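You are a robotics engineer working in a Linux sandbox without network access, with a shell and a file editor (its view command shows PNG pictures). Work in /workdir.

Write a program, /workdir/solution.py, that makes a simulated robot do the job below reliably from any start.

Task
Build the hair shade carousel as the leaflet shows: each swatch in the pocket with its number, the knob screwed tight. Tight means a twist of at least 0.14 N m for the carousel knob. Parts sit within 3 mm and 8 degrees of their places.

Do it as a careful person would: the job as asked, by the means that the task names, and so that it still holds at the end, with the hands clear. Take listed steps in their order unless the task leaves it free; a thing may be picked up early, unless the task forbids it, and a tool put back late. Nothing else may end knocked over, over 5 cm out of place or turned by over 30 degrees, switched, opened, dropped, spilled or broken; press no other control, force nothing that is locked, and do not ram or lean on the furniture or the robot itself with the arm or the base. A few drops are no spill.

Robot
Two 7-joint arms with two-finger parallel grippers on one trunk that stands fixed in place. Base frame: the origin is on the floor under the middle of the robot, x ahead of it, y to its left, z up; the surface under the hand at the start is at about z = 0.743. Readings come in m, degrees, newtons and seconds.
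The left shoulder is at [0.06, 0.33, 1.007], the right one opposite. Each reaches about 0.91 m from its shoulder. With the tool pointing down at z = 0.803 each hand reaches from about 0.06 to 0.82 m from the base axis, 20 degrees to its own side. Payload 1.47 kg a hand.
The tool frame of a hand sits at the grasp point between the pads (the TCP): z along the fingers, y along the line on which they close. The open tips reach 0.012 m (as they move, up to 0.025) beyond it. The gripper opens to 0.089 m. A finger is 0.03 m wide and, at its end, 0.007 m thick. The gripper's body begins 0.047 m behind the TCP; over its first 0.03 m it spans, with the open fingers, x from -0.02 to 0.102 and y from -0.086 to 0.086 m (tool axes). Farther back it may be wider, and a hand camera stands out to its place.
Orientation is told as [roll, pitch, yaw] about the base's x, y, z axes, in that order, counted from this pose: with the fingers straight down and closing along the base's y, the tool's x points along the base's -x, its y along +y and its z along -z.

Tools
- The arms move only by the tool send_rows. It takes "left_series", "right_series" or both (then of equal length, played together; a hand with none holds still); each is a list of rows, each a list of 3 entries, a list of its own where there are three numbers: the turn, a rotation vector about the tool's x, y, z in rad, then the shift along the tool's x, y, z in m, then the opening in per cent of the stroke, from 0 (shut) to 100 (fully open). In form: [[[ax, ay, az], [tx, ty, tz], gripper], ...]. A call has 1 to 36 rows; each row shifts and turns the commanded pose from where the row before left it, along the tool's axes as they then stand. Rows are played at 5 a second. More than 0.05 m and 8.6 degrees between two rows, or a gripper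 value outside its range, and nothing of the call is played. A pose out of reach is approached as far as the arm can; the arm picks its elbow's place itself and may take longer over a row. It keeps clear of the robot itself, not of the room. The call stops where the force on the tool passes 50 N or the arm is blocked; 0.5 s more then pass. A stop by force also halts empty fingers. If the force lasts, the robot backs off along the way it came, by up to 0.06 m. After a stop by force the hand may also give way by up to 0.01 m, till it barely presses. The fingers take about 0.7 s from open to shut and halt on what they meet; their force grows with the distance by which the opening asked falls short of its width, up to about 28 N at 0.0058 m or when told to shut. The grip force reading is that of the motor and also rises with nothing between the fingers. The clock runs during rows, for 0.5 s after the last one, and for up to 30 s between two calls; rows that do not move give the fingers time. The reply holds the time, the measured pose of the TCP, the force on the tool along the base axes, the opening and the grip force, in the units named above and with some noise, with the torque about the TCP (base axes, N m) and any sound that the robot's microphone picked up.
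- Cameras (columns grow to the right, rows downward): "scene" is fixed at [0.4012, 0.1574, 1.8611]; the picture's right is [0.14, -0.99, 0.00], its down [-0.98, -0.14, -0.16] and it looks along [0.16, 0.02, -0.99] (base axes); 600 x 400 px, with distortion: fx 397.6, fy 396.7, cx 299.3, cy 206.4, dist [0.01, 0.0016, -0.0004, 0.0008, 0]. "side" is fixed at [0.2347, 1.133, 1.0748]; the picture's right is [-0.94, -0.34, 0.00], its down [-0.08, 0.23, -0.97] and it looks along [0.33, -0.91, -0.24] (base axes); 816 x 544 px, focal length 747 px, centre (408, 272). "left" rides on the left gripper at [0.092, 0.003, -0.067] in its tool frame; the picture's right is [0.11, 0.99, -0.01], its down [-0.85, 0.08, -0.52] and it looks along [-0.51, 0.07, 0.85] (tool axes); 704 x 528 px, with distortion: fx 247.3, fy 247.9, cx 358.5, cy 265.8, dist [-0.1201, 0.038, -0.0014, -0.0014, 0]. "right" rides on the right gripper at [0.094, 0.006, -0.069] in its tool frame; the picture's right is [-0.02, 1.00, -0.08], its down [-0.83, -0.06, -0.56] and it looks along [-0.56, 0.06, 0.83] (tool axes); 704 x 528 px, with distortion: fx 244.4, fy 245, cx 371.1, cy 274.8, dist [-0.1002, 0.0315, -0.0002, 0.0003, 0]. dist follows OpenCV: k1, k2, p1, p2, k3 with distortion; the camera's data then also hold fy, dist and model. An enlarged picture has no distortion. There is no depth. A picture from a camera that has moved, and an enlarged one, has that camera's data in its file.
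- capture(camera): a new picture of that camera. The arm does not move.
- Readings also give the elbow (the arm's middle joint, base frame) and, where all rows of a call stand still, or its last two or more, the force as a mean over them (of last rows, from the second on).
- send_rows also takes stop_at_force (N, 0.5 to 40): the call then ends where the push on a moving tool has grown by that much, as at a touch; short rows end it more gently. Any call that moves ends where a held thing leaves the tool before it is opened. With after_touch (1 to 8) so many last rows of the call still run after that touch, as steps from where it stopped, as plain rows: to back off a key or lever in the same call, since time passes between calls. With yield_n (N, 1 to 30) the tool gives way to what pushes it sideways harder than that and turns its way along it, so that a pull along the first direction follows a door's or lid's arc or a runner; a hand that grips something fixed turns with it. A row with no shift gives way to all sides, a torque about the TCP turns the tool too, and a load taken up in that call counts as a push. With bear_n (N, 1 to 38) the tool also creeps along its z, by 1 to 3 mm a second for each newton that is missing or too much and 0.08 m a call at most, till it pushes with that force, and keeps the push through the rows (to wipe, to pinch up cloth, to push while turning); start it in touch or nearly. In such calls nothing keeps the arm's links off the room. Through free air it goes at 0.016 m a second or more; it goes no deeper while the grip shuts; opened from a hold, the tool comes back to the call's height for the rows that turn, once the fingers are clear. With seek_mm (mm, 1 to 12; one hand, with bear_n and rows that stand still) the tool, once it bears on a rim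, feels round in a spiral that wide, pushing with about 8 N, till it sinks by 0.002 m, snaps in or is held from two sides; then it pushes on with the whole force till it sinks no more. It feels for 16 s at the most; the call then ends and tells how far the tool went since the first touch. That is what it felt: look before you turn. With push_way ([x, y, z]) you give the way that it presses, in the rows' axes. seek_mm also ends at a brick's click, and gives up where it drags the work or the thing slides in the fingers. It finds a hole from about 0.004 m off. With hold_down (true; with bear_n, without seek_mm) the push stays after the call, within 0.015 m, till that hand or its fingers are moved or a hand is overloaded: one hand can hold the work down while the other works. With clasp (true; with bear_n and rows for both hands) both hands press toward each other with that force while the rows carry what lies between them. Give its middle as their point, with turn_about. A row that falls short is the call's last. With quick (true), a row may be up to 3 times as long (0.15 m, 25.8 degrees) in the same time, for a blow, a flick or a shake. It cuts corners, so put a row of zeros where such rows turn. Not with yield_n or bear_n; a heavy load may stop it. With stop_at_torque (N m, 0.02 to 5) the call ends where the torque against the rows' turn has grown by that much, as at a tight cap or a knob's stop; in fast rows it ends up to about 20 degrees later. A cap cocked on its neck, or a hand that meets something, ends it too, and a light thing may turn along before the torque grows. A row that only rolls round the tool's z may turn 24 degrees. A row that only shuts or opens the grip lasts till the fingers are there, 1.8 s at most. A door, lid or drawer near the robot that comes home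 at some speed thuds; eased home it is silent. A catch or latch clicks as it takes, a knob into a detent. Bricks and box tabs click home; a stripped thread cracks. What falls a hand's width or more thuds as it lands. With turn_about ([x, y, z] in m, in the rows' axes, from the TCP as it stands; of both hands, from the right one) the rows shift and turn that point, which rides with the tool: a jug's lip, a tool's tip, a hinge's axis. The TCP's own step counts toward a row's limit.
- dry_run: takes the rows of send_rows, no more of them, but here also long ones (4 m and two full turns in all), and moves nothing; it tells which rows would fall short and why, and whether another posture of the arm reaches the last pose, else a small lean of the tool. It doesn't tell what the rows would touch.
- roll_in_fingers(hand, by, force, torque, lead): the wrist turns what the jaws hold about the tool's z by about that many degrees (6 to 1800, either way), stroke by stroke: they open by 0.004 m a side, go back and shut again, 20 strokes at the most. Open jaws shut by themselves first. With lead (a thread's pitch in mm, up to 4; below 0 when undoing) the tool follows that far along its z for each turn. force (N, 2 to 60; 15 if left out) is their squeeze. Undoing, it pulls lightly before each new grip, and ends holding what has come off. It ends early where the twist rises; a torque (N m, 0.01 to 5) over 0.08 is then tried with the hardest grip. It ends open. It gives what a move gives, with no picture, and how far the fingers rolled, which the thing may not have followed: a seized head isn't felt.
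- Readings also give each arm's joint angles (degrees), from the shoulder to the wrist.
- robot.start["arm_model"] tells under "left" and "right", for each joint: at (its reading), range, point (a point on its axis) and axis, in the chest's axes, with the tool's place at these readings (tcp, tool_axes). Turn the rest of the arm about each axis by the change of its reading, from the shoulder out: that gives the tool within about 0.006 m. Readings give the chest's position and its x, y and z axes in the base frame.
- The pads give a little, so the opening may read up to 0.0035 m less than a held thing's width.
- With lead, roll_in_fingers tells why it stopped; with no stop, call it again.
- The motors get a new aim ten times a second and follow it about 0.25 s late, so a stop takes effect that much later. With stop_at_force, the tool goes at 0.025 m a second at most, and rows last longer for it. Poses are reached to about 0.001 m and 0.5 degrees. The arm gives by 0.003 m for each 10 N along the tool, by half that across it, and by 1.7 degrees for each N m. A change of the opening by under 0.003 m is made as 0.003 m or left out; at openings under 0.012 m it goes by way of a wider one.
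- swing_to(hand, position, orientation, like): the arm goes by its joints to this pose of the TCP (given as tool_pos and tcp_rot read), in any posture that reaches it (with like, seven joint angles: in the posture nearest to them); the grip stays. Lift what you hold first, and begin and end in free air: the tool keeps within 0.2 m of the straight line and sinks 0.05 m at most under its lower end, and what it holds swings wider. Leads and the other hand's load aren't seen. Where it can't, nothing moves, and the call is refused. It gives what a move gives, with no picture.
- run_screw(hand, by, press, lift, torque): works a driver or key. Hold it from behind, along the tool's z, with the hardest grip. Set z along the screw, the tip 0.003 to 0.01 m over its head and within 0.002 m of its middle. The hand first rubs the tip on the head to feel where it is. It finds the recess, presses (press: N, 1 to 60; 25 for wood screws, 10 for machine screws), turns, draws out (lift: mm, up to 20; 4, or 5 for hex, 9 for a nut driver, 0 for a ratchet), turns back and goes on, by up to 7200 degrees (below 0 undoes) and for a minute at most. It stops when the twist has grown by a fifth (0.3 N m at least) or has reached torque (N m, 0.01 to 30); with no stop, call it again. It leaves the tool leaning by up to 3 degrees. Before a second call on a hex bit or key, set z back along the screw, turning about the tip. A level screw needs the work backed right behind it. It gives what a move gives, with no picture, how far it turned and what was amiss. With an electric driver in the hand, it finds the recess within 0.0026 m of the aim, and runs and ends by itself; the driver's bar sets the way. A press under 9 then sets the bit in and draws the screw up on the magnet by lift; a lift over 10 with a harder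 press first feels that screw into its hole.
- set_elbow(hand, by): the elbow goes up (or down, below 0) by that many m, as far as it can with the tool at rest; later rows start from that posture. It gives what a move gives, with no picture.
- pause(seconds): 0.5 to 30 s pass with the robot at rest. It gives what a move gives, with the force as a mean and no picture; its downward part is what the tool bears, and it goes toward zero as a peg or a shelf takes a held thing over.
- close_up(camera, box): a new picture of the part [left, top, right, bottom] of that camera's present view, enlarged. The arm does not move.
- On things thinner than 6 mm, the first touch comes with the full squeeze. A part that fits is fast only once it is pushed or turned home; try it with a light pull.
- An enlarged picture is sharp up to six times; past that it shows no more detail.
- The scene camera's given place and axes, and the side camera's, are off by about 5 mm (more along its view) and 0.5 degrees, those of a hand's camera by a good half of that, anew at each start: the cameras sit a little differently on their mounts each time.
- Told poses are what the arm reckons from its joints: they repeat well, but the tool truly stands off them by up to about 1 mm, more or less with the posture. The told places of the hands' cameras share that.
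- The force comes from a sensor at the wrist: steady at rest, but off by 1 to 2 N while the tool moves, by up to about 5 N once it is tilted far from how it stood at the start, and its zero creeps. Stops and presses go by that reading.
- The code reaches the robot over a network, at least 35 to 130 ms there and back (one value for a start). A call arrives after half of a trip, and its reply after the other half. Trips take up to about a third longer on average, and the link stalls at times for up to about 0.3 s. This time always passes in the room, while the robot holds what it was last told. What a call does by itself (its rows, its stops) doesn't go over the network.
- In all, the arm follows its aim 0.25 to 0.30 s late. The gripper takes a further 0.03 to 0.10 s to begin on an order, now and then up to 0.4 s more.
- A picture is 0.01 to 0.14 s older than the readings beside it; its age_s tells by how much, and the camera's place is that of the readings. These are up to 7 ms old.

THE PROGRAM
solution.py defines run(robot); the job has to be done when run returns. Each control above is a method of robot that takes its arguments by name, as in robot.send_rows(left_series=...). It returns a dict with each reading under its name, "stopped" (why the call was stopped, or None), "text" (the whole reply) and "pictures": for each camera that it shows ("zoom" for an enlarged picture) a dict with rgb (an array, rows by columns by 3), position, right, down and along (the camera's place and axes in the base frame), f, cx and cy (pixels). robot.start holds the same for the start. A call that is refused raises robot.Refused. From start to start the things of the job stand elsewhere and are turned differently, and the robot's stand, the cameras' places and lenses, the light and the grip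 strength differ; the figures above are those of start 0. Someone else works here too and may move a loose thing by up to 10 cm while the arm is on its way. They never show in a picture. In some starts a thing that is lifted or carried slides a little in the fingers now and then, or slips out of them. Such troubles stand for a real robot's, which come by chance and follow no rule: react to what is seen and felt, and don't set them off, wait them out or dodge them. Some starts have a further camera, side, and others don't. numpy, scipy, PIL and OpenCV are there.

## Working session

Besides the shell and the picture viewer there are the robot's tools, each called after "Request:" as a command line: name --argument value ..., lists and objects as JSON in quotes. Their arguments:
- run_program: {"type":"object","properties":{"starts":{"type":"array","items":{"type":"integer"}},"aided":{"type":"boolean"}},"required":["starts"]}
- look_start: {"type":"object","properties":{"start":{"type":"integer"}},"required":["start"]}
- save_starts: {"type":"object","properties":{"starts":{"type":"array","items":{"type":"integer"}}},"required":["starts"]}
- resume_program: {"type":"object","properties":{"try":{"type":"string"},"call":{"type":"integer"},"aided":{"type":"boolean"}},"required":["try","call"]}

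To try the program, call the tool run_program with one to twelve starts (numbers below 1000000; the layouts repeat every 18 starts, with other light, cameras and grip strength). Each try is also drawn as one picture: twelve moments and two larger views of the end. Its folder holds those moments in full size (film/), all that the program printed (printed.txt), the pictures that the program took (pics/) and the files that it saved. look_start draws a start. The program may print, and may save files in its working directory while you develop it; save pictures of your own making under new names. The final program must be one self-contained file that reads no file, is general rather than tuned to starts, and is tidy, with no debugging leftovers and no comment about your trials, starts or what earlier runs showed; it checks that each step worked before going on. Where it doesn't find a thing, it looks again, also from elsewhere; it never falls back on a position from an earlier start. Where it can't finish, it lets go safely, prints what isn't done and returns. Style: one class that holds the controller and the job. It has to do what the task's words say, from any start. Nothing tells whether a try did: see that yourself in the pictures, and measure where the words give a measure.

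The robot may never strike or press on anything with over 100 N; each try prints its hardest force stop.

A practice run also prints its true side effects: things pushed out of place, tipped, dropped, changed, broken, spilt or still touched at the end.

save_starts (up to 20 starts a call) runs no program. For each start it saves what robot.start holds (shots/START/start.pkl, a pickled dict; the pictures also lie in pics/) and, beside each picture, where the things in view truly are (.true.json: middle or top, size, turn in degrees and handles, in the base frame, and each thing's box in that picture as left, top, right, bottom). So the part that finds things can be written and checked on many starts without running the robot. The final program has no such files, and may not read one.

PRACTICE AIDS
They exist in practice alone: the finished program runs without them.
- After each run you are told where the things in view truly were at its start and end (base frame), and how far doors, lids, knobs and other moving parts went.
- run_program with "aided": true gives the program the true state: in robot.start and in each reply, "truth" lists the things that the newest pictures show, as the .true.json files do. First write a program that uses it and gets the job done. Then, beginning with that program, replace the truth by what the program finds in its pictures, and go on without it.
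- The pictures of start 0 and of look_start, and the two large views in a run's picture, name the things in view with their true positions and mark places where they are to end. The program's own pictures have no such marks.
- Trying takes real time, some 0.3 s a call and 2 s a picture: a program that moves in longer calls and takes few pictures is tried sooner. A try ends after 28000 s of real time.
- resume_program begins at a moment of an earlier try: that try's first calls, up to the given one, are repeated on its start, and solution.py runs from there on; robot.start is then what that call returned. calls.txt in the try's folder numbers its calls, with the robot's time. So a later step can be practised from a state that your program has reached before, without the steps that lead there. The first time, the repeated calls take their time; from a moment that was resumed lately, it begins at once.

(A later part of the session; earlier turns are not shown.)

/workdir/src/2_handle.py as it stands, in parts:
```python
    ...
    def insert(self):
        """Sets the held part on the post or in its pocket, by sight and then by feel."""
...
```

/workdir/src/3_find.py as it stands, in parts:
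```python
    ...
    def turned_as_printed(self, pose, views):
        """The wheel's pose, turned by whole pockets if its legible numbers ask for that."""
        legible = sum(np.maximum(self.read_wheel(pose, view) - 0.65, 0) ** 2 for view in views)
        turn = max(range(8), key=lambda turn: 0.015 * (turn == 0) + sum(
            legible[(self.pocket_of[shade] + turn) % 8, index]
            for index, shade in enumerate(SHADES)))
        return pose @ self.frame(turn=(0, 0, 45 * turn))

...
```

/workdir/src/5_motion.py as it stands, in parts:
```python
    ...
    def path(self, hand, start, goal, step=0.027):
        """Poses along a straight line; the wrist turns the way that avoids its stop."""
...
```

```bash
cd /workdir && cat src/5_motion.py src/6_measure.py
```

```text
    # ------------------------------------------------------------------ moving

    def call(self, control, **arguments):
        reply = getattr(self.robot, control)(**arguments)
        self.state.update(reply)
        return reply

    def tool(self, hand):
        """The measured pose of a hand's TCP."""
        pose = self.frame(self.state[f"{hand}_tool_pos"])
        turn = Rotation.from_euler("xyz", self.state[f"{hand}_tcp_rot"], degrees=True)
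        pose[:3, :3] = turn.as_matrix() * (-1, 1, -1)
        return pose

    def tool_pose(self, position, heading, lean=0):
        """Fingers down, the camera's side facing the heading, the tips leaning that way."""
        return (self.frame(position, (0, 0, heading)) @ self.frame(turn=(0, -lean, 0))
                @ self.frame(turn=(180, 0, 0)))

    def outward(self, hand, position):
        return self.bearing(position - SHOULDER[hand])

    def attitude(self, hand, tool):
        """The tool's spin, counted from having its camera outward, and its tilt from upright."""
        tilt = self.turn_between(-UP, tool[:3, 2])
        heading = self.bearing((self.frame(turn=-tilt) @ tool)[:3, 0])
        return (heading - self.outward(hand, tool[:3, 3]) + 180) % 360 - 180, tilt

    def in_reach(self, hand, tool):
        """Whether the wrist is neither too far out, too near the body nor too twisted."""
        x, y, z = self.apply(inv(tool), SHOULDER[hand])
        span = np.hypot(np.hypot(x, y) - 0.076, z + 0.247)
        return (0.2 < span < 0.638 and self.apply(tool, (0, 0, -0.247))[0] > 0.17
                and abs(self.attitude(hand, tool)[0]) <= MAX_SPIN)

    def lowest_point(self, hand, tool):
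        boxes = self.gripper_boxes(tool, self.state[f"{hand}_width"])
        if self.load and self.load.hand == hand:
            boxes += self.part_boxes(self.load.name, tool @ self.load.grip)
        return self.box_points(boxes)[:, 2].min()

    def aloft(self, hand, tool, extra=0):
        """The pose, raised if need be until the hand and its load are above all on the table."""
        tops = [self.top_of(*part) for part in self.where.items()]
        height = max([self.table + 0.097] + tops) + 0.015 + extra
        return self.raised(tool, max(0, height - self.lowest_point(hand, tool)))

    def top_of(self, name, pose):
        return self.box_points(self.part_boxes(name, pose))[:, 2].max()

    def path(self, hand, start, goal, step=0.027):
        """Poses along a straight line; the wrist turns the way that avoids its stop."""
        ends = []
        for pose in (start, goal):
            spin, tilt = self.attitude(hand, pose)
            ends.append(np.r_[pose[:3, 3], tilt, spin + self.outward(hand, pose[:3, 3])])
        change = ends[1] - ends[0]
        count = 1 + int(max(norm(change[:3]) / step, (norm(change[3:6]) + abs(change[6])) / 8))
        return [self.frame(values[:3], values[3:6]) @ self.tool_pose((0, 0, 0), values[6])
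                for values in np.linspace(*ends, count + 1)[1:]]

    def play(self, hand, poses, **options):
        """Sends the hand through the poses; returns why it stopped early, if it did."""
        steps = [inv(before) @ after for before, after in zip([self.aim[hand]] + poses, poses)]
        rows = [[np.radians(self.turn_of(step)).round(8).tolist(), step[:3, 3].round(8).tolist(),
                 float(100 * (self.opening[hand] / STROKE))] for step in steps]
        for first in range(0, len(rows), 36):
            series = {f"{hand}_series": rows[first:first + 36]}
            stopped = self.call("send_rows", **series, **options)["stopped"]
            if stopped:
                self.aim[hand] = self.tool(hand)
                return stopped
        self.aim[hand] = poses[-1]
        return None

    def settle(self, hand, poses):
        """Plays the poses, comes to rest and brings the reckoned aim in line with the arm."""
        stopped = self.play(hand, poses + poses[-1:] * 3)
        miss = inv(self.aim[hand]) @ self.tool(hand)
        arrived = not stopped and norm(miss[:3, 3]) < 0.0013 and norm(self.turn_of(miss)) < 1
        share = 0.4 if arrived else 1
        self.aim[hand] = self.aim[hand] @ self.frame(share * miss[:3, 3],
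                                                     share * self.turn_of(miss))
        self.check_load()
        if stopped and "left the tool" not in stopped:
            raise RuntimeError(f"the {hand} arm was {stopped}")
        return arrived

    def go(self, hand, goal, step=0.015):
        """Moves straight to a pose."""
        for _ in range(3):
            if self.settle(hand, self.path(hand, self.aim[hand], goal, step)):
                return
        raise RuntimeError(f"the {hand} hand does not get to its place")

    def travel(self, hand, goal):
        """Moves to a pose over the top of everything, once the other hand is out of the way."""
        for other in self.at_work - {hand}:
            self.park(other)
        self.at_work.add(hand)
        self.fly(hand, goal)

    def park(self, hand):
        self.fly(hand, self.tool_pose(PARKED[hand], self.outward(hand, PARKED[hand])))
        self.at_work.discard(hand)

    def fly(self, hand, goal):
        start, end = self.aloft(hand, self.aim[hand]), self.aloft(hand, goal)
        across = [self.aloft(hand, pose) for pose in self.path(hand, start, end)]
        self.settle(hand, self.path(hand, self.aim[hand], start, 0.012) + across)
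        miss = inv(end) @ self.tool(hand)
        if norm(miss[:3, 3]) > 0.01 or norm(self.turn_of(miss)) > 4:
            self.settle(hand, self.path(hand, self.aim[hand], self.raised(self.aim[hand], 0.06)))
            high = self.aloft(hand, goal, 0.06)
            turn = Rotation.from_matrix(high[:3, :3] * (-1, 1, -1)).as_euler("xyz", degrees=True)
            self.call("swing_to", hand=hand, position=high[:3, 3].tolist(),
                      orientation=turn.tolist())
            self.aim[hand] = self.tool(hand)
        if end[2, 3] - goal[2, 3] > 0.005 and self.lower(hand, self.raised(goal, 0.003), 6, 0.005):
            raise RuntimeError(f"the {hand} hand met something on its way down")
        if norm(goal[:3, 3] - self.aim[hand][:3, 3]) > 0.001:
            self.go(hand, goal)

    def lower(self, hand, goal, force, step):
        """Feels straight down to a pose; returns how far above it something stopped the hand."""
        short = 0.0
        if self.play(hand, self.path(hand, self.aim[hand], goal, step), stop_at_force=force):
            short = self.tool(hand)[2, 3] - goal[2, 3]
            self.aim[hand] = self.raised(goal, short)
        self.check_load()
        return short

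    def set_opening(self, hand, width):
        width = min(width, STROKE)
        if width != self.opening[hand]:
            self.opening[hand] = width
            self.play(hand, [self.aim[hand]])
        if self.state[f"{hand}_width"] < width - 0.003:
            self.play(hand, [self.aim[hand]] * 4)

    def check_load(self):
        """Gives a held part up for lost once the fingers have closed on nothing."""
        if self.load and self.state[f"{self.load.hand}_width"] < EMPTY_GRIP:
            load, self.load = self.load, None
            self.last_seen[load.name] = self.middle(load.name, self.tool(load.hand) @ load.grip)
            raise RuntimeError(f"{self.title(load.name)} slipped out of the fingers")

    # ------------------------------------------------------------------ pictures

    def picture(self, camera, point, radius):
        """An enlarged picture that takes in a ball round the point."""
        lens = self.lens[camera]
        pose = self.tool(camera) @ lens.pose if camera in HANDS else lens.pose
        x, y, depth = self.apply(inv(pose), point)
        ray = np.array([x, y]) / max(depth, 0.01)
        squeeze = 1 + lens.barrel * min(ray @ ray, 1.0)
        spread = radius / max(depth, 0.01) * np.sqrt(1 + ray @ ray) * squeeze
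        half = lens.size / 2 * np.clip(2 * lens.f * spread / lens.size[1], 1 / 6, 1)
        middle = np.clip(lens.centre + lens.f * ray * squeeze, half, lens.size - half)
        box = [int(round(value)) for value in (*middle - half, *middle + half)]
        reply = self.call("close_up", camera=camera, box=box)
        return self.view_of(camera, reply["pictures"]["zoom"])

    def view_of(self, camera, data):
        pose = np.eye(4)
        pose[:3] = np.stack([data[key] for key in ("right", "down", "along", "position")], 1)
        pose[:3, :3] = Rotation.from_matrix(pose[:3, :3]).as_matrix()
        image = cv2.GaussianBlur(data["rgb"].astype(np.float32), (0, 0), 0.8)
        gripper, held = [], {}
        if camera in HANDS:
            gripper = self.gripper_boxes(self.tool(camera), self.state[f"{camera}_width"])
        if self.load:
            held = {self.load.name: self.tool(self.load.hand) @ self.load.grip}
        return SimpleNamespace(
            camera=camera, pose=pose, f=data["f"], centre=np.array([data["cx"], data["cy"]]) - 0.5,
            size=np.array(image.shape[1::-1]), barrel=data.get("dist", [0])[0], image=image,
            brass=self.brassiness(image), paper=image.min(2), slopes={}, gripper=gripper, held=held)

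    def eye(self, view):
        """The camera's pose, with the measured error of its mount taken out."""
        return view.pose @ self.mount.get(view.camera, np.eye(4))

    def project(self, view, points, eye=None):
        seen = self.apply(inv(self.eye(view) if eye is None else eye), points)
        return view.centre + view.f * seen[..., :2] / np.maximum(seen[..., 2:], 1e-3)

    def pixel_size(self, view, point):
        return max(self.apply(inv(view.pose), point)[2], 0.02) / view.f

    @staticmethod
    def in_picture(view, pixels):
        return ((pixels > 3) & (pixels < view.size - 4)).all(-1)

    @staticmethod
    def sample(image, pixels):
        grid = pixels.reshape(-1, pixels.shape[-2], 2).astype(np.float32)
        values = [cv2.remap(image, grid[row:row + 30000], None, cv2.INTER_LINEAR,
                            borderMode=cv2.BORDER_REPLICATE) for row in range(0, len(grid), 30000)]
        return np.concatenate(values).reshape(pixels.shape[:-1] + image.shape[2:])

    @staticmethod
    def level_grid(x_range, y_range, height, spacing):
        x, y = np.meshgrid(np.arange(*x_range, spacing), np.arange(*y_range, spacing),
                           indexing="ij")
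        return np.stack([x, y, np.full_like(x, height)], -1)

    @staticmethod
    def peaks(scores, apart, count):
        """The indices of the highest local maxima, the best first."""
        found = np.argwhere((scores == ndimage.maximum_filter(scores, apart)) & (scores > 0))
        return [tuple(index) for index in found[np.argsort(-scores[tuple(found.T)])[:count]]]

    @staticmethod
    def brassiness(image):
        """How yellow each pixel is against the picture's prevailing grey."""
        red, green, blue = np.moveaxis(image / (np.median(image[::4, ::4], (0, 1)) + 1), -1, 0)
        yellow = np.minimum(red, green)
        return (250 * np.clip((yellow - blue) / (yellow + 0.15), 0.06, 0.3)).astype(np.float32)

    # ------------------------------------------------------------------ measuring

    def visible_edges(self, name, pose, view, alone=False):
        """The edge samples of a part that neither the gripper nor a known part hides."""
        eye = self.eye(view)[:3, 3]
        edges = self.edges(name, self.apply(inv(pose), eye) / self.unit)
        edges[:, :3] *= self.unit
        boxes = view.gripper + ([] if name in BRASS else self.part_boxes(name, pose))
        for other, place in {**self.where, **view.held}.items():
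            if other != name and not alone and norm(place[:3, 3] - pose[:3, 3]) < 0.2:
                boxes += self.part_boxes(other, place)
        return edges[~self.hidden(self.apply(pose, edges[:, :3]), eye, boxes)]

    def edge_pixels(self, view, edges):
        """Where edge samples lie in the picture, and the direction to their left."""
        pixels = self.project(view, edges[:, :3])
        along = self.project(view, edges[:, :3] + 1e-4 * edges[:, 3:6]) - pixels
        return pixels, along[:, ::-1] * (1, -1) / (norm(along, axis=1)[:, None] + 1e-12)

    @staticmethod
    def gradients(view, blur):
        """The directions in which brightness and brassiness rise, shortened where it is faint."""
        blur = max(round(2 * blur) / 2, 0.7)
        if blur not in view.slopes:
            slopes = [np.stack(np.gradient(cv2.GaussianBlur(image, (0, 0), blur))[::-1], -1)
                      for image in (view.image.mean(2), view.brass)]
            view.slopes[blur] = np.dstack([
                slope / (norm(slope, axis=2, keepdims=True) + np.float32(2 / blur))
                for slope in slopes])
        return view.slopes[blur]

    def match_outline(self, name, pose, view, slopes, shifts, anywhere=False):
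        """How well the part's outline suits the picture at each of the shifts from a pose."""
        edges = self.moved_edges(pose, self.visible_edges(name, pose, view, anywhere))
        edges = edges[::1 + len(edges) // 170]
        if len(edges) < 12:
            return np.zeros(shifts.shape[:-1])
        left, brass = self.edge_pixels(view, edges)[1], abs(edges[:, 6:]) == 2
        left = np.hstack([left * ~brass, left * brass])
        scores = []
        for row in shifts:
            pixels = self.project(view, row[:, None] + edges[:, :3])
            agree = (self.sample(slopes, pixels) * left).sum(-1) * self.in_picture(view, pixels)
            scores.append(np.where(edges[:, 6], agree * np.sign(edges[:, 6]), abs(agree)).mean(1))
        return np.array(scores)

    def nearest_edges(self, view, pixels, left, contrast, reach):
        """The offset from each pixel to the most likely edge across it, and whether it has one."""
        steps = np.arange(-reach - 2, reach + 2.01, 0.5)
        across = pixels[:, None] + steps[:, None] * left[:, None]
        along = left[:, None, ::-1] * (-1, 1)
        colour, brass = (sum(self.sample(image, across + side * along) for side in (-1.5, 0, 1.5))
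                         for image in (view.image, view.brass))
        profile = np.where(abs(contrast)[:, None, None] == 2, brass[..., None], colour) / 3
        change = profile[:, 2:] - profile[:, :-2]
        strength = norm(change, axis=2) * (change.sum(2) * contrast[:, None] >= 0)
        before, here, after = strength[:, :-2], strength[:, 1:-1], strength[:, 2:]
        steps = steps[2:-2]
        merit = ((here >= before) & (here > after)) * here ** 0.7
        merit = merit * np.exp(-0.75 * (steps / reach) ** 2)
        best = np.arange(len(pixels)), merit.argmax(1)
        bend = np.minimum(before[best] - 2 * here[best] + after[best], -1e-6)
        offset = steps[best[1]] + 0.25 * (before[best] - after[best]) / bend
        found = (here[best] > 2.5) & (merit[best] > 0)
        return np.where(found, offset, 0), found

    def fit(self, name, guess, views, slack, reach=0.003, anchor=None):
        """Fits a part's edges to pictures; returns its pose and the share of edges that agree.

        slack tells how far off the guess may be: three shifts and three turns in the anchor's
        frame. Seven further values free the parts' size and the camera's mount as well, and the
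        fit then corrects these.
        """
        slack = np.r_[slack, np.zeros(13 - len(slack))]
        free = np.flatnonzero(slack)
        anchor = self.frame(self.middle(name, guess)) if anchor is None else anchor
        camera = views[0].camera
        unit, mount = self.unit, self.mount.get(camera, np.eye(4))

        def unpack(values):
            values = values * slack
            pose = anchor @ self.frame(values[:3], values[3:6]) @ inv(anchor) @ guess
            return pose, unit * (1 + values[6]), mount @ self.frame(values[7:10], values[10:])

        def misses(values, matches):
            pose, size, seat = unpack(values)
            return np.concatenate([
                ((self.project(view, self.apply(pose, points * size), view.pose @ seat) - pixels)
                 * left).sum(1) for view, points, pixels, left in matches])

        values = np.zeros(13)
        pixel = min(self.pixel_size(view, anchor[:3, 3]) for view in views)
        finest = 2 + (0.0007 / pixel if name in BRASS else 0)
        for span in [*np.geomspace(finest + reach / pixel, finest, 6), finest]:
            pose = unpack(values)[0]
            matches, expected = [], 0
            for view in views:
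                edges = self.visible_edges(name, pose, view)
                pixels, left = self.edge_pixels(view, self.moved_edges(pose, edges))
                shown = self.in_picture(view, pixels)
                if shown.any():
                    offset, found = self.nearest_edges(view, pixels, left, edges[:, 6], span)
                    found &= shown
                    expected += shown.sum()
                    matches.append((view, edges[found, :3] / self.unit,
                                    (pixels + offset[:, None] * left)[found], left[found]))
            if sum(len(match[1]) for match in matches) < 15:
                return guess, 0.0
            miss = misses(values, matches)
            slope = np.stack([1e3 * (misses(values + 1e-3 * np.eye(13)[index], matches) - miss)
                              for index in free], 1)
            step = np.zeros(len(free))
            for _ in range(8):
                weight = (4 / finest / (1 + (3 * (miss + slope @ step) / span) ** 2)) ** 2
                step = -np.linalg.solve(slope.T * weight @ slope + np.eye(len(free)),
                                        slope.T * weight @ miss + values[free])
            values[free] += step
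            if slack[6:].any():
                self.unit, self.mount[camera] = unpack(values)[1:]
        return unpack(values)[0], (abs(miss + slope @ step) < 0.75 * finest).sum() / expected

    def middle(self, name, pose):
        """The point of a part that the cameras aim at."""
        height = {"foot": 12, "ring": 7, "wheel": 8, "knob": 12}.get(name, LABEL_CENTRE[2])
        return self.apply(pose, (0, 0, height * self.unit))

    # ------------------------------------------------------------------ reading numbers

    def number_templates(self):
        """The eight numbers as patterns of 27 x 19 samples, with zero mean and unit length."""
        patterns = []
        for shade in SHADES:
            sheet = np.ones((190, 270), np.float32)
            outlines = [np.round(points / 0.07 + (134.5, 94.5)).astype(np.int32)
                        for points in self.lettering(shade)]
            sheet = cv2.GaussianBlur(cv2.fillPoly(sheet, outlines, 0), (0, 0), 5)
            pattern = cv2.resize(sheet, (27, 19), interpolation=cv2.INTER_AREA).ravel()
            patterns.append((pattern - pattern.mean()) / norm(pattern - pattern.mean()))
        return np.array(patterns)

    def print_grid(self, size, play):
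        """The samples of a number's pattern in its own frame, with so many more on every side."""
        x, y = np.meshgrid(np.arange(-13 - play, 14 + play), np.arange(-9 - play, 10 + play))
        return np.stack([x, y, 0 * x], -1) * 0.7 * size * self.unit

    def read_print(self, view, grey, frames, size, play):
        """How like each number the print is in each frame, and where in the frame it fits best."""
        grid = self.print_grid(size, play)
        patches = self.sample(grey, self.project(view, [self.apply(at, grid) for at in frames]))
        patches = ndimage.gaussian_filter(patches, (0, 0.6, 0.6))
        windows = sliding_window_view(patches, (19, 27), (1, 2)).reshape(len(frames), -1, 19 * 27)
        spread = (windows.std(2, keepdims=True) + 0.5) * np.sqrt(19 * 27)
        likeness = windows @ self.templates.T / spread
        row, column = np.divmod(likeness.argmax(1), 2 * play + 1)
        return likeness.max(1), grid[row + 9, column + 13]

    def read_wheel(self, pose, view):
        """How like each number the print beside each pocket is, be it dark or light."""
        frames = [pose @ self.frame(turn=(0, 0, 45 * index))
                  @ self.frame(np.array([85.4, 0, DISC_TOP]) * self.unit, (0, 0, 90))
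                  for index in range(8)]
        grey = view.image.mean(2)
        return np.maximum(*(self.read_print(view, ink * grey, frames, 1.46, 2)[0]
                            for ink in (1, -1)))

    def is_shown(self, name, pose, view, agreement):
        """Whether a fit is to be believed; a swatch also has to show its own number."""
        if name not in SHADES:
            return agreement > (0.6 if name == "wheel" else 0.7)
        likeness = self.read_print(view, view.paper, [self.label_frame(pose, view)], 1, 1)[0][0]
        return SHADES[likeness.argmax()] == name and likeness.max() + agreement / 2 > 1.08

    def label_frame(self, pose, view):
        """The frame of that label of a swatch which faces the camera."""
        side = 0 if (self.eye(view) - pose)[:3, 3] @ pose[:3, 0] > 0 else 180
        return (pose @ self.frame(turn=(0, 0, side))
                @ self.print_frame(np.array(LABEL_CENTRE) * self.unit))

    def match_label(self, shade, guess, view, span):
        """Shifts a swatch's guessed pose across the line of sight to where its number shows."""
        label, eye = self.label_frame(guess, view), self.eye(view)[:3, 3]
        expected = label[:3, 3] - eye
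        facing = -label[:3, 2] @ expected / norm(expected)
        if facing < 0.12:
            return guess, 0.0
        play = int(span / (0.7 * self.unit * max(facing, 0.4)))
        grid = self.apply(label, self.print_grid(1, play))
        patch = cv2.GaussianBlur(self.sample(view.paper, self.project(view, grid)), (0, 0), 0.6)
        template = self.templates[SHADES.index(shade)].reshape(19, 27)
        likeness = cv2.matchTemplate(patch, template, cv2.TM_CCOEFF_NORMED)
        row, column = np.unravel_index(likeness.argmax(), likeness.shape)
        seen = grid[row + 9, column + 13] - eye
        return self.frame(seen * norm(expected) / norm(seen) - expected) @ guess, likeness.max()

    def spot_labels(self, view, point, attitudes):
        """Looks for labels level with a point; returns a likely pose for each missing swatch."""
        eye = self.eye(view)[:3, 3]
        grid = self.level_grid(*(point[:2, None] + (-0.22, 0.22)), point[2], 0.7 * self.unit)
        pixels = self.project(view, grid)
        ink = cv2.morphologyEx(self.sample(view.paper, pixels), cv2.MORPH_BLACKHAT, np.ones((7, 7)))
        ink = cv2.GaussianBlur(ink ** 2 * self.in_picture(view, pixels), (0, 0), 7.5)
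        label = self.print_frame(np.array(LABEL_CENTRE) * self.unit)
        prints = np.array(attitudes) @ self.print_frame((0, 0, 0))
        found = {}
        for index in self.peaks(ink, 9, 70):
            way = (eye - grid[index]) / norm(eye - grid[index])
            frames = self.frame(grid[index]) @ prints[prints[:, :3, 2] @ way > 0.2]
            if not len(frames):
                continue
            likeness, shifts = self.read_print(view, view.paper, frames, 1, 6)
            best = np.unravel_index(likeness.argmax(), likeness.shape)
            shade = SHADES[best[1]]
            if shade not in self.where and likeness[best] > found.get(shade, (0.58,))[0]:
                found[shade] = (likeness[best],
                                frames[best[0]] @ self.frame(shifts[best]) @ inv(label))
        return {shade: pose for shade, (_, pose) in found.items()}
```

```bash
cd /workdir && cat src/7_shapes.py; cat dev/dbg.py dev/mk.sh dev/s.sh dev/p.sh dev/rep.py
```

```text
    # ------------------------------------------------------------------ shapes
    # An edge sample is a row of point, tangent and contrast: 1 where the picture is brighter on
    # the tangent's left, 2 where it is more brassy there, below 0 for the reverse and 0 where it
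    # may be either.

    def edges(self, name, eye):
        """The edges that a part shows to an eye, both in the part's own frame."""
        if name in SHADES:
            side = self.frame(turn=(0, 0, 0 if eye[0] > 0 else 180))
            label = side @ self.print_frame(LABEL_CENTRE)
            wide, high = LABEL_HALF_SIZE
            border = np.array([(-wide, -high), (wide, -high), (wide, high), (-wide, high)])
            found = [self.moved_edges(label, self.loop(points, 1.0))
                     for points in self.lettering(name) + [border]]
            found += [self.box_outline(box, eye, 0) for box in SWATCH_BOXES[:2]]
        elif name == "wheel":
            found = [self.round_outline("hub", eye, -1), self.arc(BORE_RADIUS, 34, 24, -1)]
            border = self.line((72.14, -1.96, DISC_TOP), (96.62, -2.67, DISC_TOP), 6, -1)
            sector = np.vstack([
                self.arc(96.62, DISC_TOP, 10, -1, 19), self.arc(72.14, DISC_TOP, 8, 1, 19),
                self.moved_edges(self.frame(turn=(0, 0, 22.5)), border * (1, 1, 1, 1, 1, 1, -1)),
                self.moved_edges(self.frame(turn=(0, 0, -22.5)), border * (1, -1, 1, 1, -1, 1, 1))])
            for index in range(8):
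                pocket = self.pocket_frame(index, 1)
                outline = self.box_outline(POCKET_BOX, self.apply(inv(pocket), eye), -1)
                found += [self.moved_edges(self.frame(turn=(0, 0, 45 * index)), sector),
                          self.moved_edges(pocket, outline)]
        elif name == "foot":
            found = [self.arc(*PROFILES["foot"][1], 90, 0), self.flanks(5.96, 36, 66, eye, 0),
                     self.flanks(4.09, 69, 79, eye, 0), self.arc(2.9, POST_TOP, 10, 0)]
        else:
            found = [self.round_outline(name, eye, 2)]
            radius, top = PROFILES[name][-1]
            if eye[2] > top:
                found.append(self.arc(BORE_RADIUS if name == "ring" else radius, top, 36, 0))
            elif eye[2] < 0:
                found.append(self.arc(BORE_RADIUS if name == "ring" else 4.2, 0, 36, 0))
        return np.vstack(found)

    def round_outline(self, profile, eye, contrast):
        """The silhouette of a convex turned shape."""
        corners = np.array(PROFILES[profile], float)
        closed = np.vstack([(0, corners[0, 1]), corners, (0, corners[-1, 1])])
        steps = np.diff(closed, axis=0)
        widest = corners[corners[:, 0] == corners[:, 0].max()]
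        found = [self.flanks(widest[0, 0], widest[0, 1], widest[-1, 1], eye, contrast)]
        for (radius, height), before, after in zip(corners, steps, steps[1:]):
            circle = self.arc(radius, height, int(40 + radius), contrast)
            out = circle[:, :2] @ eye[:2] / radius - radius
            below, above = (step[1] * out - step[0] * (eye[2] - height) > 0
                            for step in (before, after))
            circle[below, 6] *= -1
            found.append(circle[below != above])
        return np.vstack(found)

    def flanks(self, radius, low, high, eye, contrast):
        """The two straight sides of a cylinder's silhouette."""
        distance = norm(eye[:2])
        if distance < radius + 0.15 * abs(eye[2]):
            return np.empty((0, 7))
        count = int(np.clip((high - low) * distance / norm(eye) / 1.5, 2, 8))
        found = []
        for side in (1, -1):
            angle = np.arctan2(eye[1], eye[0]) + side * np.arccos(radius / distance)
            x, y = radius * np.cos(angle), radius * np.sin(angle)
            found.append(self.line((x, y, low), (x, y, high), count, side * contrast))
        return np.vstack(found)

    def box_outline(self, box, eye, contrast):
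        """The silhouette of a box."""
        (x0, y0, low), (x1, y1, high) = box
        corners = [(x0, y0), (x1, y0), (x1, y1), (x0, y1)]
        shown = [eye[1] < y0, eye[0] > x1, eye[1] > y1, eye[0] < x0]
        found = []
        for side, (start, end) in enumerate(zip(corners, corners[1:] + corners[:1])):
            sign = contrast if shown[side] else -contrast
            count = 7 if side % 2 else 4
            if shown[side] != (eye[2] < low):
                found.append(self.line((*start, low), (*end, low), count, sign))
            if shown[side] != (eye[2] > high):
                found.append(self.line((*start, high), (*end, high), count, -sign))
            if shown[side] != shown[side - 1] and norm(eye[:2]) > 0.4 * abs(eye[2]):
                found.append(self.line((*start, low), (*start, high), 4, -sign))
        return np.vstack(found)

    @staticmethod
    def lettering(shade):
        """The outlines of a number, about the middle of its label."""
        size, baseline = TYPESETTING.get(shade, USUAL_TYPESETTING)
        advances = [3.565 if character == "." else 7.13 for character in shade]
        left = -0.235 - size * sum(advances) / 2
        outlines = []
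        for character, advance in zip(shade, advances):
            for contour in GLYPHS[character].split("|"):
                points = np.array([pair.split(",") for pair in contour.split()], float) / 10
                outlines.append(0.995 * ((points - (0, 0.3)) * size + (left, baseline)))
            left += advance * size
        return outlines

    def print_frame(self, centre):
        """The frame of upright print that faces along x: x to its right and y up."""
        return self.frame(centre, (0, 0, 90)) @ self.frame(turn=(90, 0, 0))

    def pocket_frame(self, index, unit):
        """Where a seated swatch stands, in the wheel's frame."""
        place = np.array([POCKET_RADIUS, 0, DISC_TOP]) * unit
        return self.frame(turn=(0, 0, 45 * index)) @ self.frame(place)

    def part_boxes(self, name, pose):
        """A part as boxes: (pose, low corner, high corner)."""
        if name in SHADES:
            return [(pose, *np.array(box) * self.unit) for box in SWATCH_BOXES]
        boxes = []
        for profile in ROUND_PARTS[name]:
            corners = np.array(PROFILES[profile]) * self.unit
            radius = corners[:, 0].max()
            heights = corners[corners[:, 0] > 0.7 * radius, 1]
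            long, short = 0.96 * radius, 0.26 * radius
            boxes += [(pose @ self.frame(turn=(0, 0, turn)), np.array([-long, -short, heights[0]]),
                       np.array([long, short, heights[-1]])) for turn in range(0, 180, 30)]
        if name == "wheel":
            boxes += [(pose @ self.pocket_frame(index, self.unit),
                       *np.array(POCKET_BOX) * self.unit) for index in range(8)]
        return boxes

    def gripper_boxes(self, tool, width):
        """The gripper as boxes; its fingers draw back as they open."""
        boxes = [(tool, *np.array(box)) for box in BODY_BOXES]
        for turn in (0, 180):
            finger = (tool @ self.frame(turn=(0, 0, turn))
                      @ self.frame((0, width / 2, self.tip_length(width) - 0.025)))
            boxes += [(finger, *np.array(box)) for box in FINGER_BOXES]
        return boxes

    @staticmethod
    def tip_length(width):
        """How far the fingertips reach beyond the TCP at an opening."""
        return np.sqrt(0.055 ** 2 - ((width - 0.018) / 2) ** 2) - 0.030

    def box_points(self, boxes, spacing=np.inf):
        """Points that fill the boxes; by default only their corners."""
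        points = [np.empty((0, 3))]
        for pose, low, high in boxes:
            axes = [np.linspace(a, b, 2 + int((b - a) / spacing)) for a, b in zip(low, high)]
            points.append(self.apply(pose, np.stack(np.meshgrid(*axes), -1).reshape(-1, 3)))
        return np.vstack(points)

    def hidden(self, points, eye, boxes):
        """Which of the points one of the boxes hides from the eye."""
        covered = np.zeros(len(points), bool)
        skin = 0.002 / norm(eye - points, axis=1)
        for pose, low, high in boxes:
            start = self.apply(inv(pose), points)
            way = self.apply(inv(pose), eye) - start + 1e-12
            ends = np.stack([(low + 0.0002 - start) / way, (high - 0.0002 - start) / way])
            enters, leaves = ends.min(0).max(1), ends.max(0).min(1)
            covered |= (leaves > np.maximum(enters, skin)) & (leaves < 1)
        return covered

    # ------------------------------------------------------------------ geometry

    @staticmethod
    def line(start, end, count, contrast):
        start, way = np.array(start, float), np.subtract(end, start)
        points = start + np.linspace(0.14, 0.86, count)[:, None] * way
        return np.hstack([points, np.tile([*way / norm(way), contrast], (count, 1))])

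    @staticmethod
    def arc(radius, height, count, contrast, half_angle=180):
        angle = np.radians(half_angle) * ((2 * np.arange(count) + 1) / count - 1)
        cos, sin, one = np.cos(angle), np.sin(angle), np.ones(count)
        return np.stack([radius * cos, radius * sin, height * one, -sin, cos, 0 * one,
                         contrast * one], 1)

    @staticmethod
    def loop(corners, spacing):
        """Edge samples round a flat outline that is brighter on its left, without its corners."""
        closed = np.vstack([corners, corners[:1]])
        run = np.r_[0, np.cumsum(norm(np.diff(closed, axis=0), axis=1))]
        stations = np.arange(spacing / 2, run[-1], spacing)
        before, points, after = (
            np.stack([np.interp((stations + shift) % run[-1], run, axis) for axis in closed.T], 1)
            for shift in (-0.4, 0, 0.4))
        chord = norm(after - before, axis=1)[:, None]
        samples = np.hstack([points, 0 * chord, (after - before) / chord, 0 * chord, chord / chord])
        return samples[chord[:, 0] > 0.76]

    def moved_edges(self, pose, edges):
        return np.hstack([self.apply(pose, edges[:, :3]), edges[:, 3:6] @ pose[:3, :3].T,
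                          edges[:, 6:]])

    @staticmethod
    def frame(shift=(0, 0, 0), turn=(0, 0, 0)):
        pose = np.eye(4)
        pose[:3, :3] = cv2.Rodrigues(np.radians(np.array(turn, float)))[0]
        pose[:3, 3] = shift
        return pose

    @staticmethod
    def apply(pose, points):
        return np.asarray(points) @ pose[:3, :3].T + pose[:3, 3]

    @staticmethod
    def turn_of(pose):
        return Rotation.from_matrix(pose[:3, :3]).as_rotvec(degrees=True)

    @staticmethod
    def turn_between(first, second):
        """The shortest turn that takes one direction to another."""
        axis = np.cross(first, second)
        return axis / (norm(axis) + 1e-12) * np.degrees(np.arctan2(norm(axis), first @ second))

    @staticmethod
    def tilt_of(pose):
        return np.degrees(np.arccos(np.clip(pose[2, 2], -1, 1)))

    @staticmethod
    def bearing(vector):
        return np.degrees(np.arctan2(vector[1], vector[0]))

    def raised(self, pose, height):
        return self.frame((0, 0, height)) @ pose


def run(robot):
    CarouselBuilder(robot).build()


# ---- development harness (not part of the program)
import pickle as _pk, traceback as _tb, time as _tm
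np.set_printoptions(precision=1,suppress=True,linewidth=200)
_NM=dict(zip('black brown purple red orange gold beige cream'.split(),SHADES))
class Dbg(CarouselBuilder):
    def __init__(s,robot):
        s.log=[]; s.T={}; s.n=0; s.fits=[]; s.take(robot.start); s.snaps={}; s.bad=0
        for c in('scene','left','right'):
            if c not in robot.start['pictures']: robot.start['pictures'][c]=robot.capture(camera=c)['pictures'][c]; s.n+=1
        super().__init__(robot)
    def snap(s): return _pk.dumps({k:v for k,v in s.__dict__.items() if k not in('robot','state','templates','lens','scene','log','fits','snaps','last','T','n','bad')})
    def let_go(s):
        s.snaps[s.n]=s.snap()
        if len(s.log)>_LIM: raise SystemError('picture limit')
        super().let_go()
    def take(s,r):
        for t in r.get('truth') or []:
            n=t['name'].split(); s.T[_NM.get(n[0]) or n[1]]=t
    def call(s,control,**a):
        s.n+=1; r=super().call(control,**a); s.take(r); s.last=r; _CALLS.append((s.n,control,{k:(len(v) if 'series' in k else v) for k,v in a.items()},{k:v for k,v in r.items() if k not in('pictures','text')}))
        for k in r:
            if 'out of reach' in k or 'sound' in k or 'hear' in k: print('  !!',s.n,k,r[k])
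        if r['stopped'] and 'as was asked' not in r['stopped']: print('  stop',s.n,r['stopped'][:90])
        return r
    def picture(s,camera,point,radius):
        v=super().picture(camera,point,radius); v.id=len(s.log); p=dict(s.last['pictures']['zoom']); p['rgb']=cv2.imencode('.jpg',p['rgb'],[1,97,cv2.IMWRITE_JPEG_SAMPLING_FACTOR,cv2.IMWRITE_JPEG_SAMPLING_FACTOR_444])[1]
        s.log.append(dict(cam=camera,pic=p,n=s.n,truth=s.last.get('truth'),st={k:x for k,x in s.state.items() if k not in('pictures','truth','text','arm_model')},
            me=s.snap(),by=[f.name for f in _tb.extract_stack() if f.name not in('views','picture')][-1]))
        if len(s.log)>_LIM+10: raise SystemError('picture limit')
        return v
    def vs(s,name,pose):
        t=s.T.get(name); o=f"{pose[:3,3]*1000} tilt {np.degrees(np.arccos(np.clip(pose[2,2],-1,1))):.1f}"
        if t:
            h={'foot':40.3,'ring':5.15,'wheel':17,'knob':11}.get(name,41); o+=f" ERR {(s.apply(pose,(0,0,h*s.unit))-t['centre'])*1000} ttilt {t['tilt']}"
        return o
    def fit(s,name,guess,views,*a,**k):
        p,q=super().fit(name,guess,views,*a,**k); s.fits.append((name,[v.id for v in views],guess,p,q))
        if _tb.extract_stack()[-2].name!='best_fit': print(f"  fit {name} v{[v.id for v in views]} {s.log[views[0].id]['by']} q{q:.2f}",s.vs(name,p))
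        else: s.fits.pop()
        return p,q
    def best_fit(s,name,point,views,fallen):
        r=super().best_fit(name,point,views,fallen); s.fits.append((name,[v.id for v in views],r[0],r[0],r[1]))
        print(f"  fit {name} v{[v.id for v in views]} best{int(fallen)} q{r[1]:.2f}",s.vs(name,r[0])); return r
    def sight_load(s):
        g=s.load.grip; super().sight_load(); h=s.load.grip; n=s.load.name
        d=(s.middle(n,h)-s.middle(n,g))*1000; t=s.turn_of(h@inv(g))
        if norm(d)>2.5: print('  SLID',n,d,t)
    def play(s,hand,poses,**o):
        if s.load and _DROP.get(s.load.name) and len(poses)>12 and not o:
            k=int(_DROP[s.load.name].pop(0)*(len(poses)-3)); super().play(hand,poses[:k]); print('  FORCED DROP',s.load.name,s.aim[hand][:3,3]*1000)
            s.opening[hand]=.06; super().play(hand,[s.aim[hand]]*5); s.opening[hand]=0; super().play(hand,[s.aim[hand]]*6); return 'the held thing left the tool'
        return super().play(hand,poses,**o)
    def calibrate(s,hand):
        super().calibrate(hand); print('  cal',hand,round(s.unit*1000,4),s.T.get('wheel',{}).get('size'),s.mount[hand][:3,3]*1000,s.turn_of(s.mount[hand]).round(2).tolist(),[int(s.pocket_of[k]) for k in SHADES])
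    def persist(s,step,*a):
        if not(a and a[0] in s.fitted): print('STEP',step.__name__,*a,'call',s.n,'t',s.state['time'],'cpu',round(_tm.process_time()))
        return super().persist(step,*a)
    def lower(s,hand,*a):
        r=super().lower(hand,*a); print(f"  lower {s.n} left {r*1000:.1f} F",s.state[hand+'_force'],'w',s.state[hand+'_width']); return r
    def plan_grip(s,name,*a):
        r=super().plan_grip(name,*a)
        if r and _tb.extract_stack()[-2].name=='pick_up': sp,t=s.attitude(r[0],r[1]); print('  plan',name,r[0],'spin',round(sp),'lean',round(norm(t)),(inv(s.where[name])@r[1])[:3,3]*1000)
        return r
    def twist_home(s,hand,*a):
        n=s.n; r=super().twist_home(hand,*a); print('  twist',r,'steps',s.n-n,s.state[hand+'_grasp_force']); return r
    def scan(s,name,guess,view,span,*a):
        r=super().scan(name,guess,view,span,*a)
        return r
def run(robot):
    b=Dbg(robot)
    try: _go(b)
    except SystemError as e: print('ABORT',e)
    except Exception: print('CRASH',_tb.format_exc()[-900:])
    _pk.dump(_CALLS,open('calls.pkl','wb'))
    _pk.dump(b.snaps,open('snaps.pkl','wb'))
    _pk.dump((b.log,b.fits),open('log.pkl','wb'))
    print('\n'*3000)
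_LIM=190; _CALLS=[]; _DROP={}
def _go(b): b.build()
cd /workdir; cat src/*.py > dev/main.py; if [ "$1" = final ]; then cp dev/main.py solution.py; else cat dev/main.py dev/dbg.py $1 > solution.py; fi; python3 -c "import ast;ast.parse(open('solution.py').read())"; awk 'length>100{print FILENAME": "FNR" too long"}' src/*.py; wc -l dev/main.py
# s.sh RUN : setbacks of every start of a run
for d in /workdir/runs/$(printf %03d $1)_*; do echo "== $d pics $(ls $d/pics/*.png 2>/dev/null | wc -l)"; grep -E 'STEP|Setback|Not done|is built|ABORT|CRASH|Error|!!|left the tool' $d/printed.txt | awk '/^STEP/{s=$0;next}{if(s){print s;s=""};print}' | cut -c1-${2:-130} | uniq -c | sed 's/^ *1 //'; done
grep -v '^$' /workdir/runs/$(printf %03d $1)_start$2/printed.txt | cut -c1-${3:-150}
import glob
def rep(a,b,n=1):
    hits=[f for f in sorted(glob.glob('/workdir/src/*.py')) if a in open(f).read()]
    tot=sum(open(f).read().count(a) for f in hits)
    assert tot==n,(tot,hits,a)
    for f in hits:
        s=open(f).read(); open(f,'w').write(s.replace(a,b))
def method(name,new):
    import re
    for f in sorted(glob.glob('/workdir/src/*.py')):
        s=open(f).read(); m=re.search(r'(    @staticmethod\n)?    def %s\(.*?\n(?=\n    def |\n    @|\n    # ---|\n\ndef |\Z)'%name,s,re.S)
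        if m:
            new=new.strip('\n'); open(f,'w').write(s[:m.start()]+new+'\n'+s[m.end():] if new else s[:m.start()-1]+s[m.end():]); return
    assert 0,name
```

```bash
cd /workdir && python3 - <<'E'
import sys; sys.path.insert(0,'dev'); from rep import *
rep("0.015 * (turn == 0)","0.04 * (turn == 0)")
E
sh dev/mk.sh
```

```text
1588 dev/main.py
```

Request:
run_program --starts '[4,1]' --aided true

```text
start 4: the program ran to its end; ended at 952 s after 429 calls; force stops 0; side effects: none; picture: runs/018_start4/film.png
truly, at the start (base frame, m): carousel foot middle [0.645, 0.071, 0.785], turned 107.0 degrees; bearing ring middle [0.55, 0.389, 0.753], turned -87.0 degrees; shade wheel middle [0.683, 0.427, 0.765], turned 163.0 degrees; black hair swatch middle [0.591, -0.242, 0.79], turned 82.0 degrees; brown hair swatch middle [0.643, -0.177, 0.79], turned 48.0 degrees; purple hair swatch middle [0.592, -0.169, 0.79], turned 52.0 degrees; red hair swatch middle [0.627, -0.101, 0.79], turned 48.0 degrees; orange hair swatch middle [0.787, -0.21, 0.79], turned -114.0 degrees; gold hair swatch middle [0.673, -0.217, 0.79], turned -118.0 degrees; beige hair swatch middle [0.736, -0.301, 0.79], turned 67.0 degrees; cream hair swatch middle [0.715, -0.123, 0.79], turned 80.0 degrees; carousel knob middle [0.603, 0.3, 0.759], turned 92.0 degrees; swatch tray middle [0.678, -0.193, 0.753], turned -113.0 degrees
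truly, at the end (base frame, m): carousel foot middle [0.407, 0.119, 0.785], turned 111.0 degrees; bearing ring middle [0.407, 0.119, 0.773], turned -118.0 degrees; shade wheel middle [0.407, 0.119, 0.796], turned 131.0 degrees; black hair swatch middle [0.454, 0.16, 0.826], turned 131.0 degrees; brown hair swatch middle [0.412, 0.182, 0.826], turned 176.0 degrees; purple hair swatch middle [0.366, 0.167, 0.826], turned -139.0 degrees; red hair swatch middle [0.344, 0.124, 0.826], turned 86.0 degrees; orange hair swatch middle [0.359, 0.079, 0.826], turned -49.0 degrees; gold hair swatch middle [0.402, 0.057, 0.826], turned -4.0 degrees; beige hair swatch middle [0.448, 0.072, 0.826], turned -139.0 degrees; cream hair swatch middle [0.469, 0.115, 0.826], turned 85.0 degrees; carousel knob middle [0.407, 0.119, 0.825], turned 84.0 degrees

start 1: the program ran to its end; ended at 1160 s after 499 calls; force stops 0; side effects: none; picture: runs/018_start1/film.png
truly, at the start (base frame, m): carousel foot middle [0.552, 0.086, 0.783], turned 8.0 degrees; bearing ring middle [0.502, 0.517, 0.755], turned 147.0 degrees; shade wheel middle [0.656, 0.484, 0.766], turned -8.0 degrees; black hair swatch middle [0.595, -0.143, 0.788], turned -72.0 degrees; brown hair swatch middle [0.749, -0.202, 0.788], turned -65.0 degrees; purple hair swatch middle [0.515, -0.142, 0.788], turned -88.0 degrees; red hair swatch middle [0.665, -0.205, 0.788], turned -89.0 degrees; orange hair swatch middle [0.615, -0.27, 0.788], turned 105.0 degrees; gold hair swatch middle [0.543, -0.226, 0.788], turned -78.0 degrees; beige hair swatch middle [0.717, -0.112, 0.788], turned -81.0 degrees; cream hair swatch middle [0.667, -0.116, 0.788], turned 91.0 degrees; carousel knob middle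 [0.559, 0.407, 0.761], turned -166.0 degrees; swatch tray middle [0.644, -0.182, 0.754], turned -76.0 degrees
truly, at the end (base frame, m): carousel foot middle [0.41, 0.119, 0.783], turned 6.0 degrees; bearing ring middle [0.41, 0.12, 0.773], turned 86.0 degrees; shade wheel middle [0.41, 0.119, 0.793], turned -46.0 degrees; black hair swatch middle [0.368, 0.079, 0.821], turned -46.0 degrees; brown hair swatch middle [0.409, 0.061, 0.821], turned -1.0 degrees; purple hair swatch middle [0.45, 0.077, 0.821], turned -136.0 degrees; red hair swatch middle [0.468, 0.118, 0.821], turned -91.0 degrees; orange hair swatch middle [0.452, 0.159, 0.821], turned 134.0 degrees; gold hair swatch middle [0.411, 0.177, 0.821], turned -1.0 degrees; beige hair swatch middle [0.37, 0.161, 0.821], turned -136.0 degrees; cream hair swatch middle [0.352, 0.12, 0.821], turned 89.0 degrees; carousel knob middle [0.41, 0.119, 0.82], turned 13.0 degrees
```

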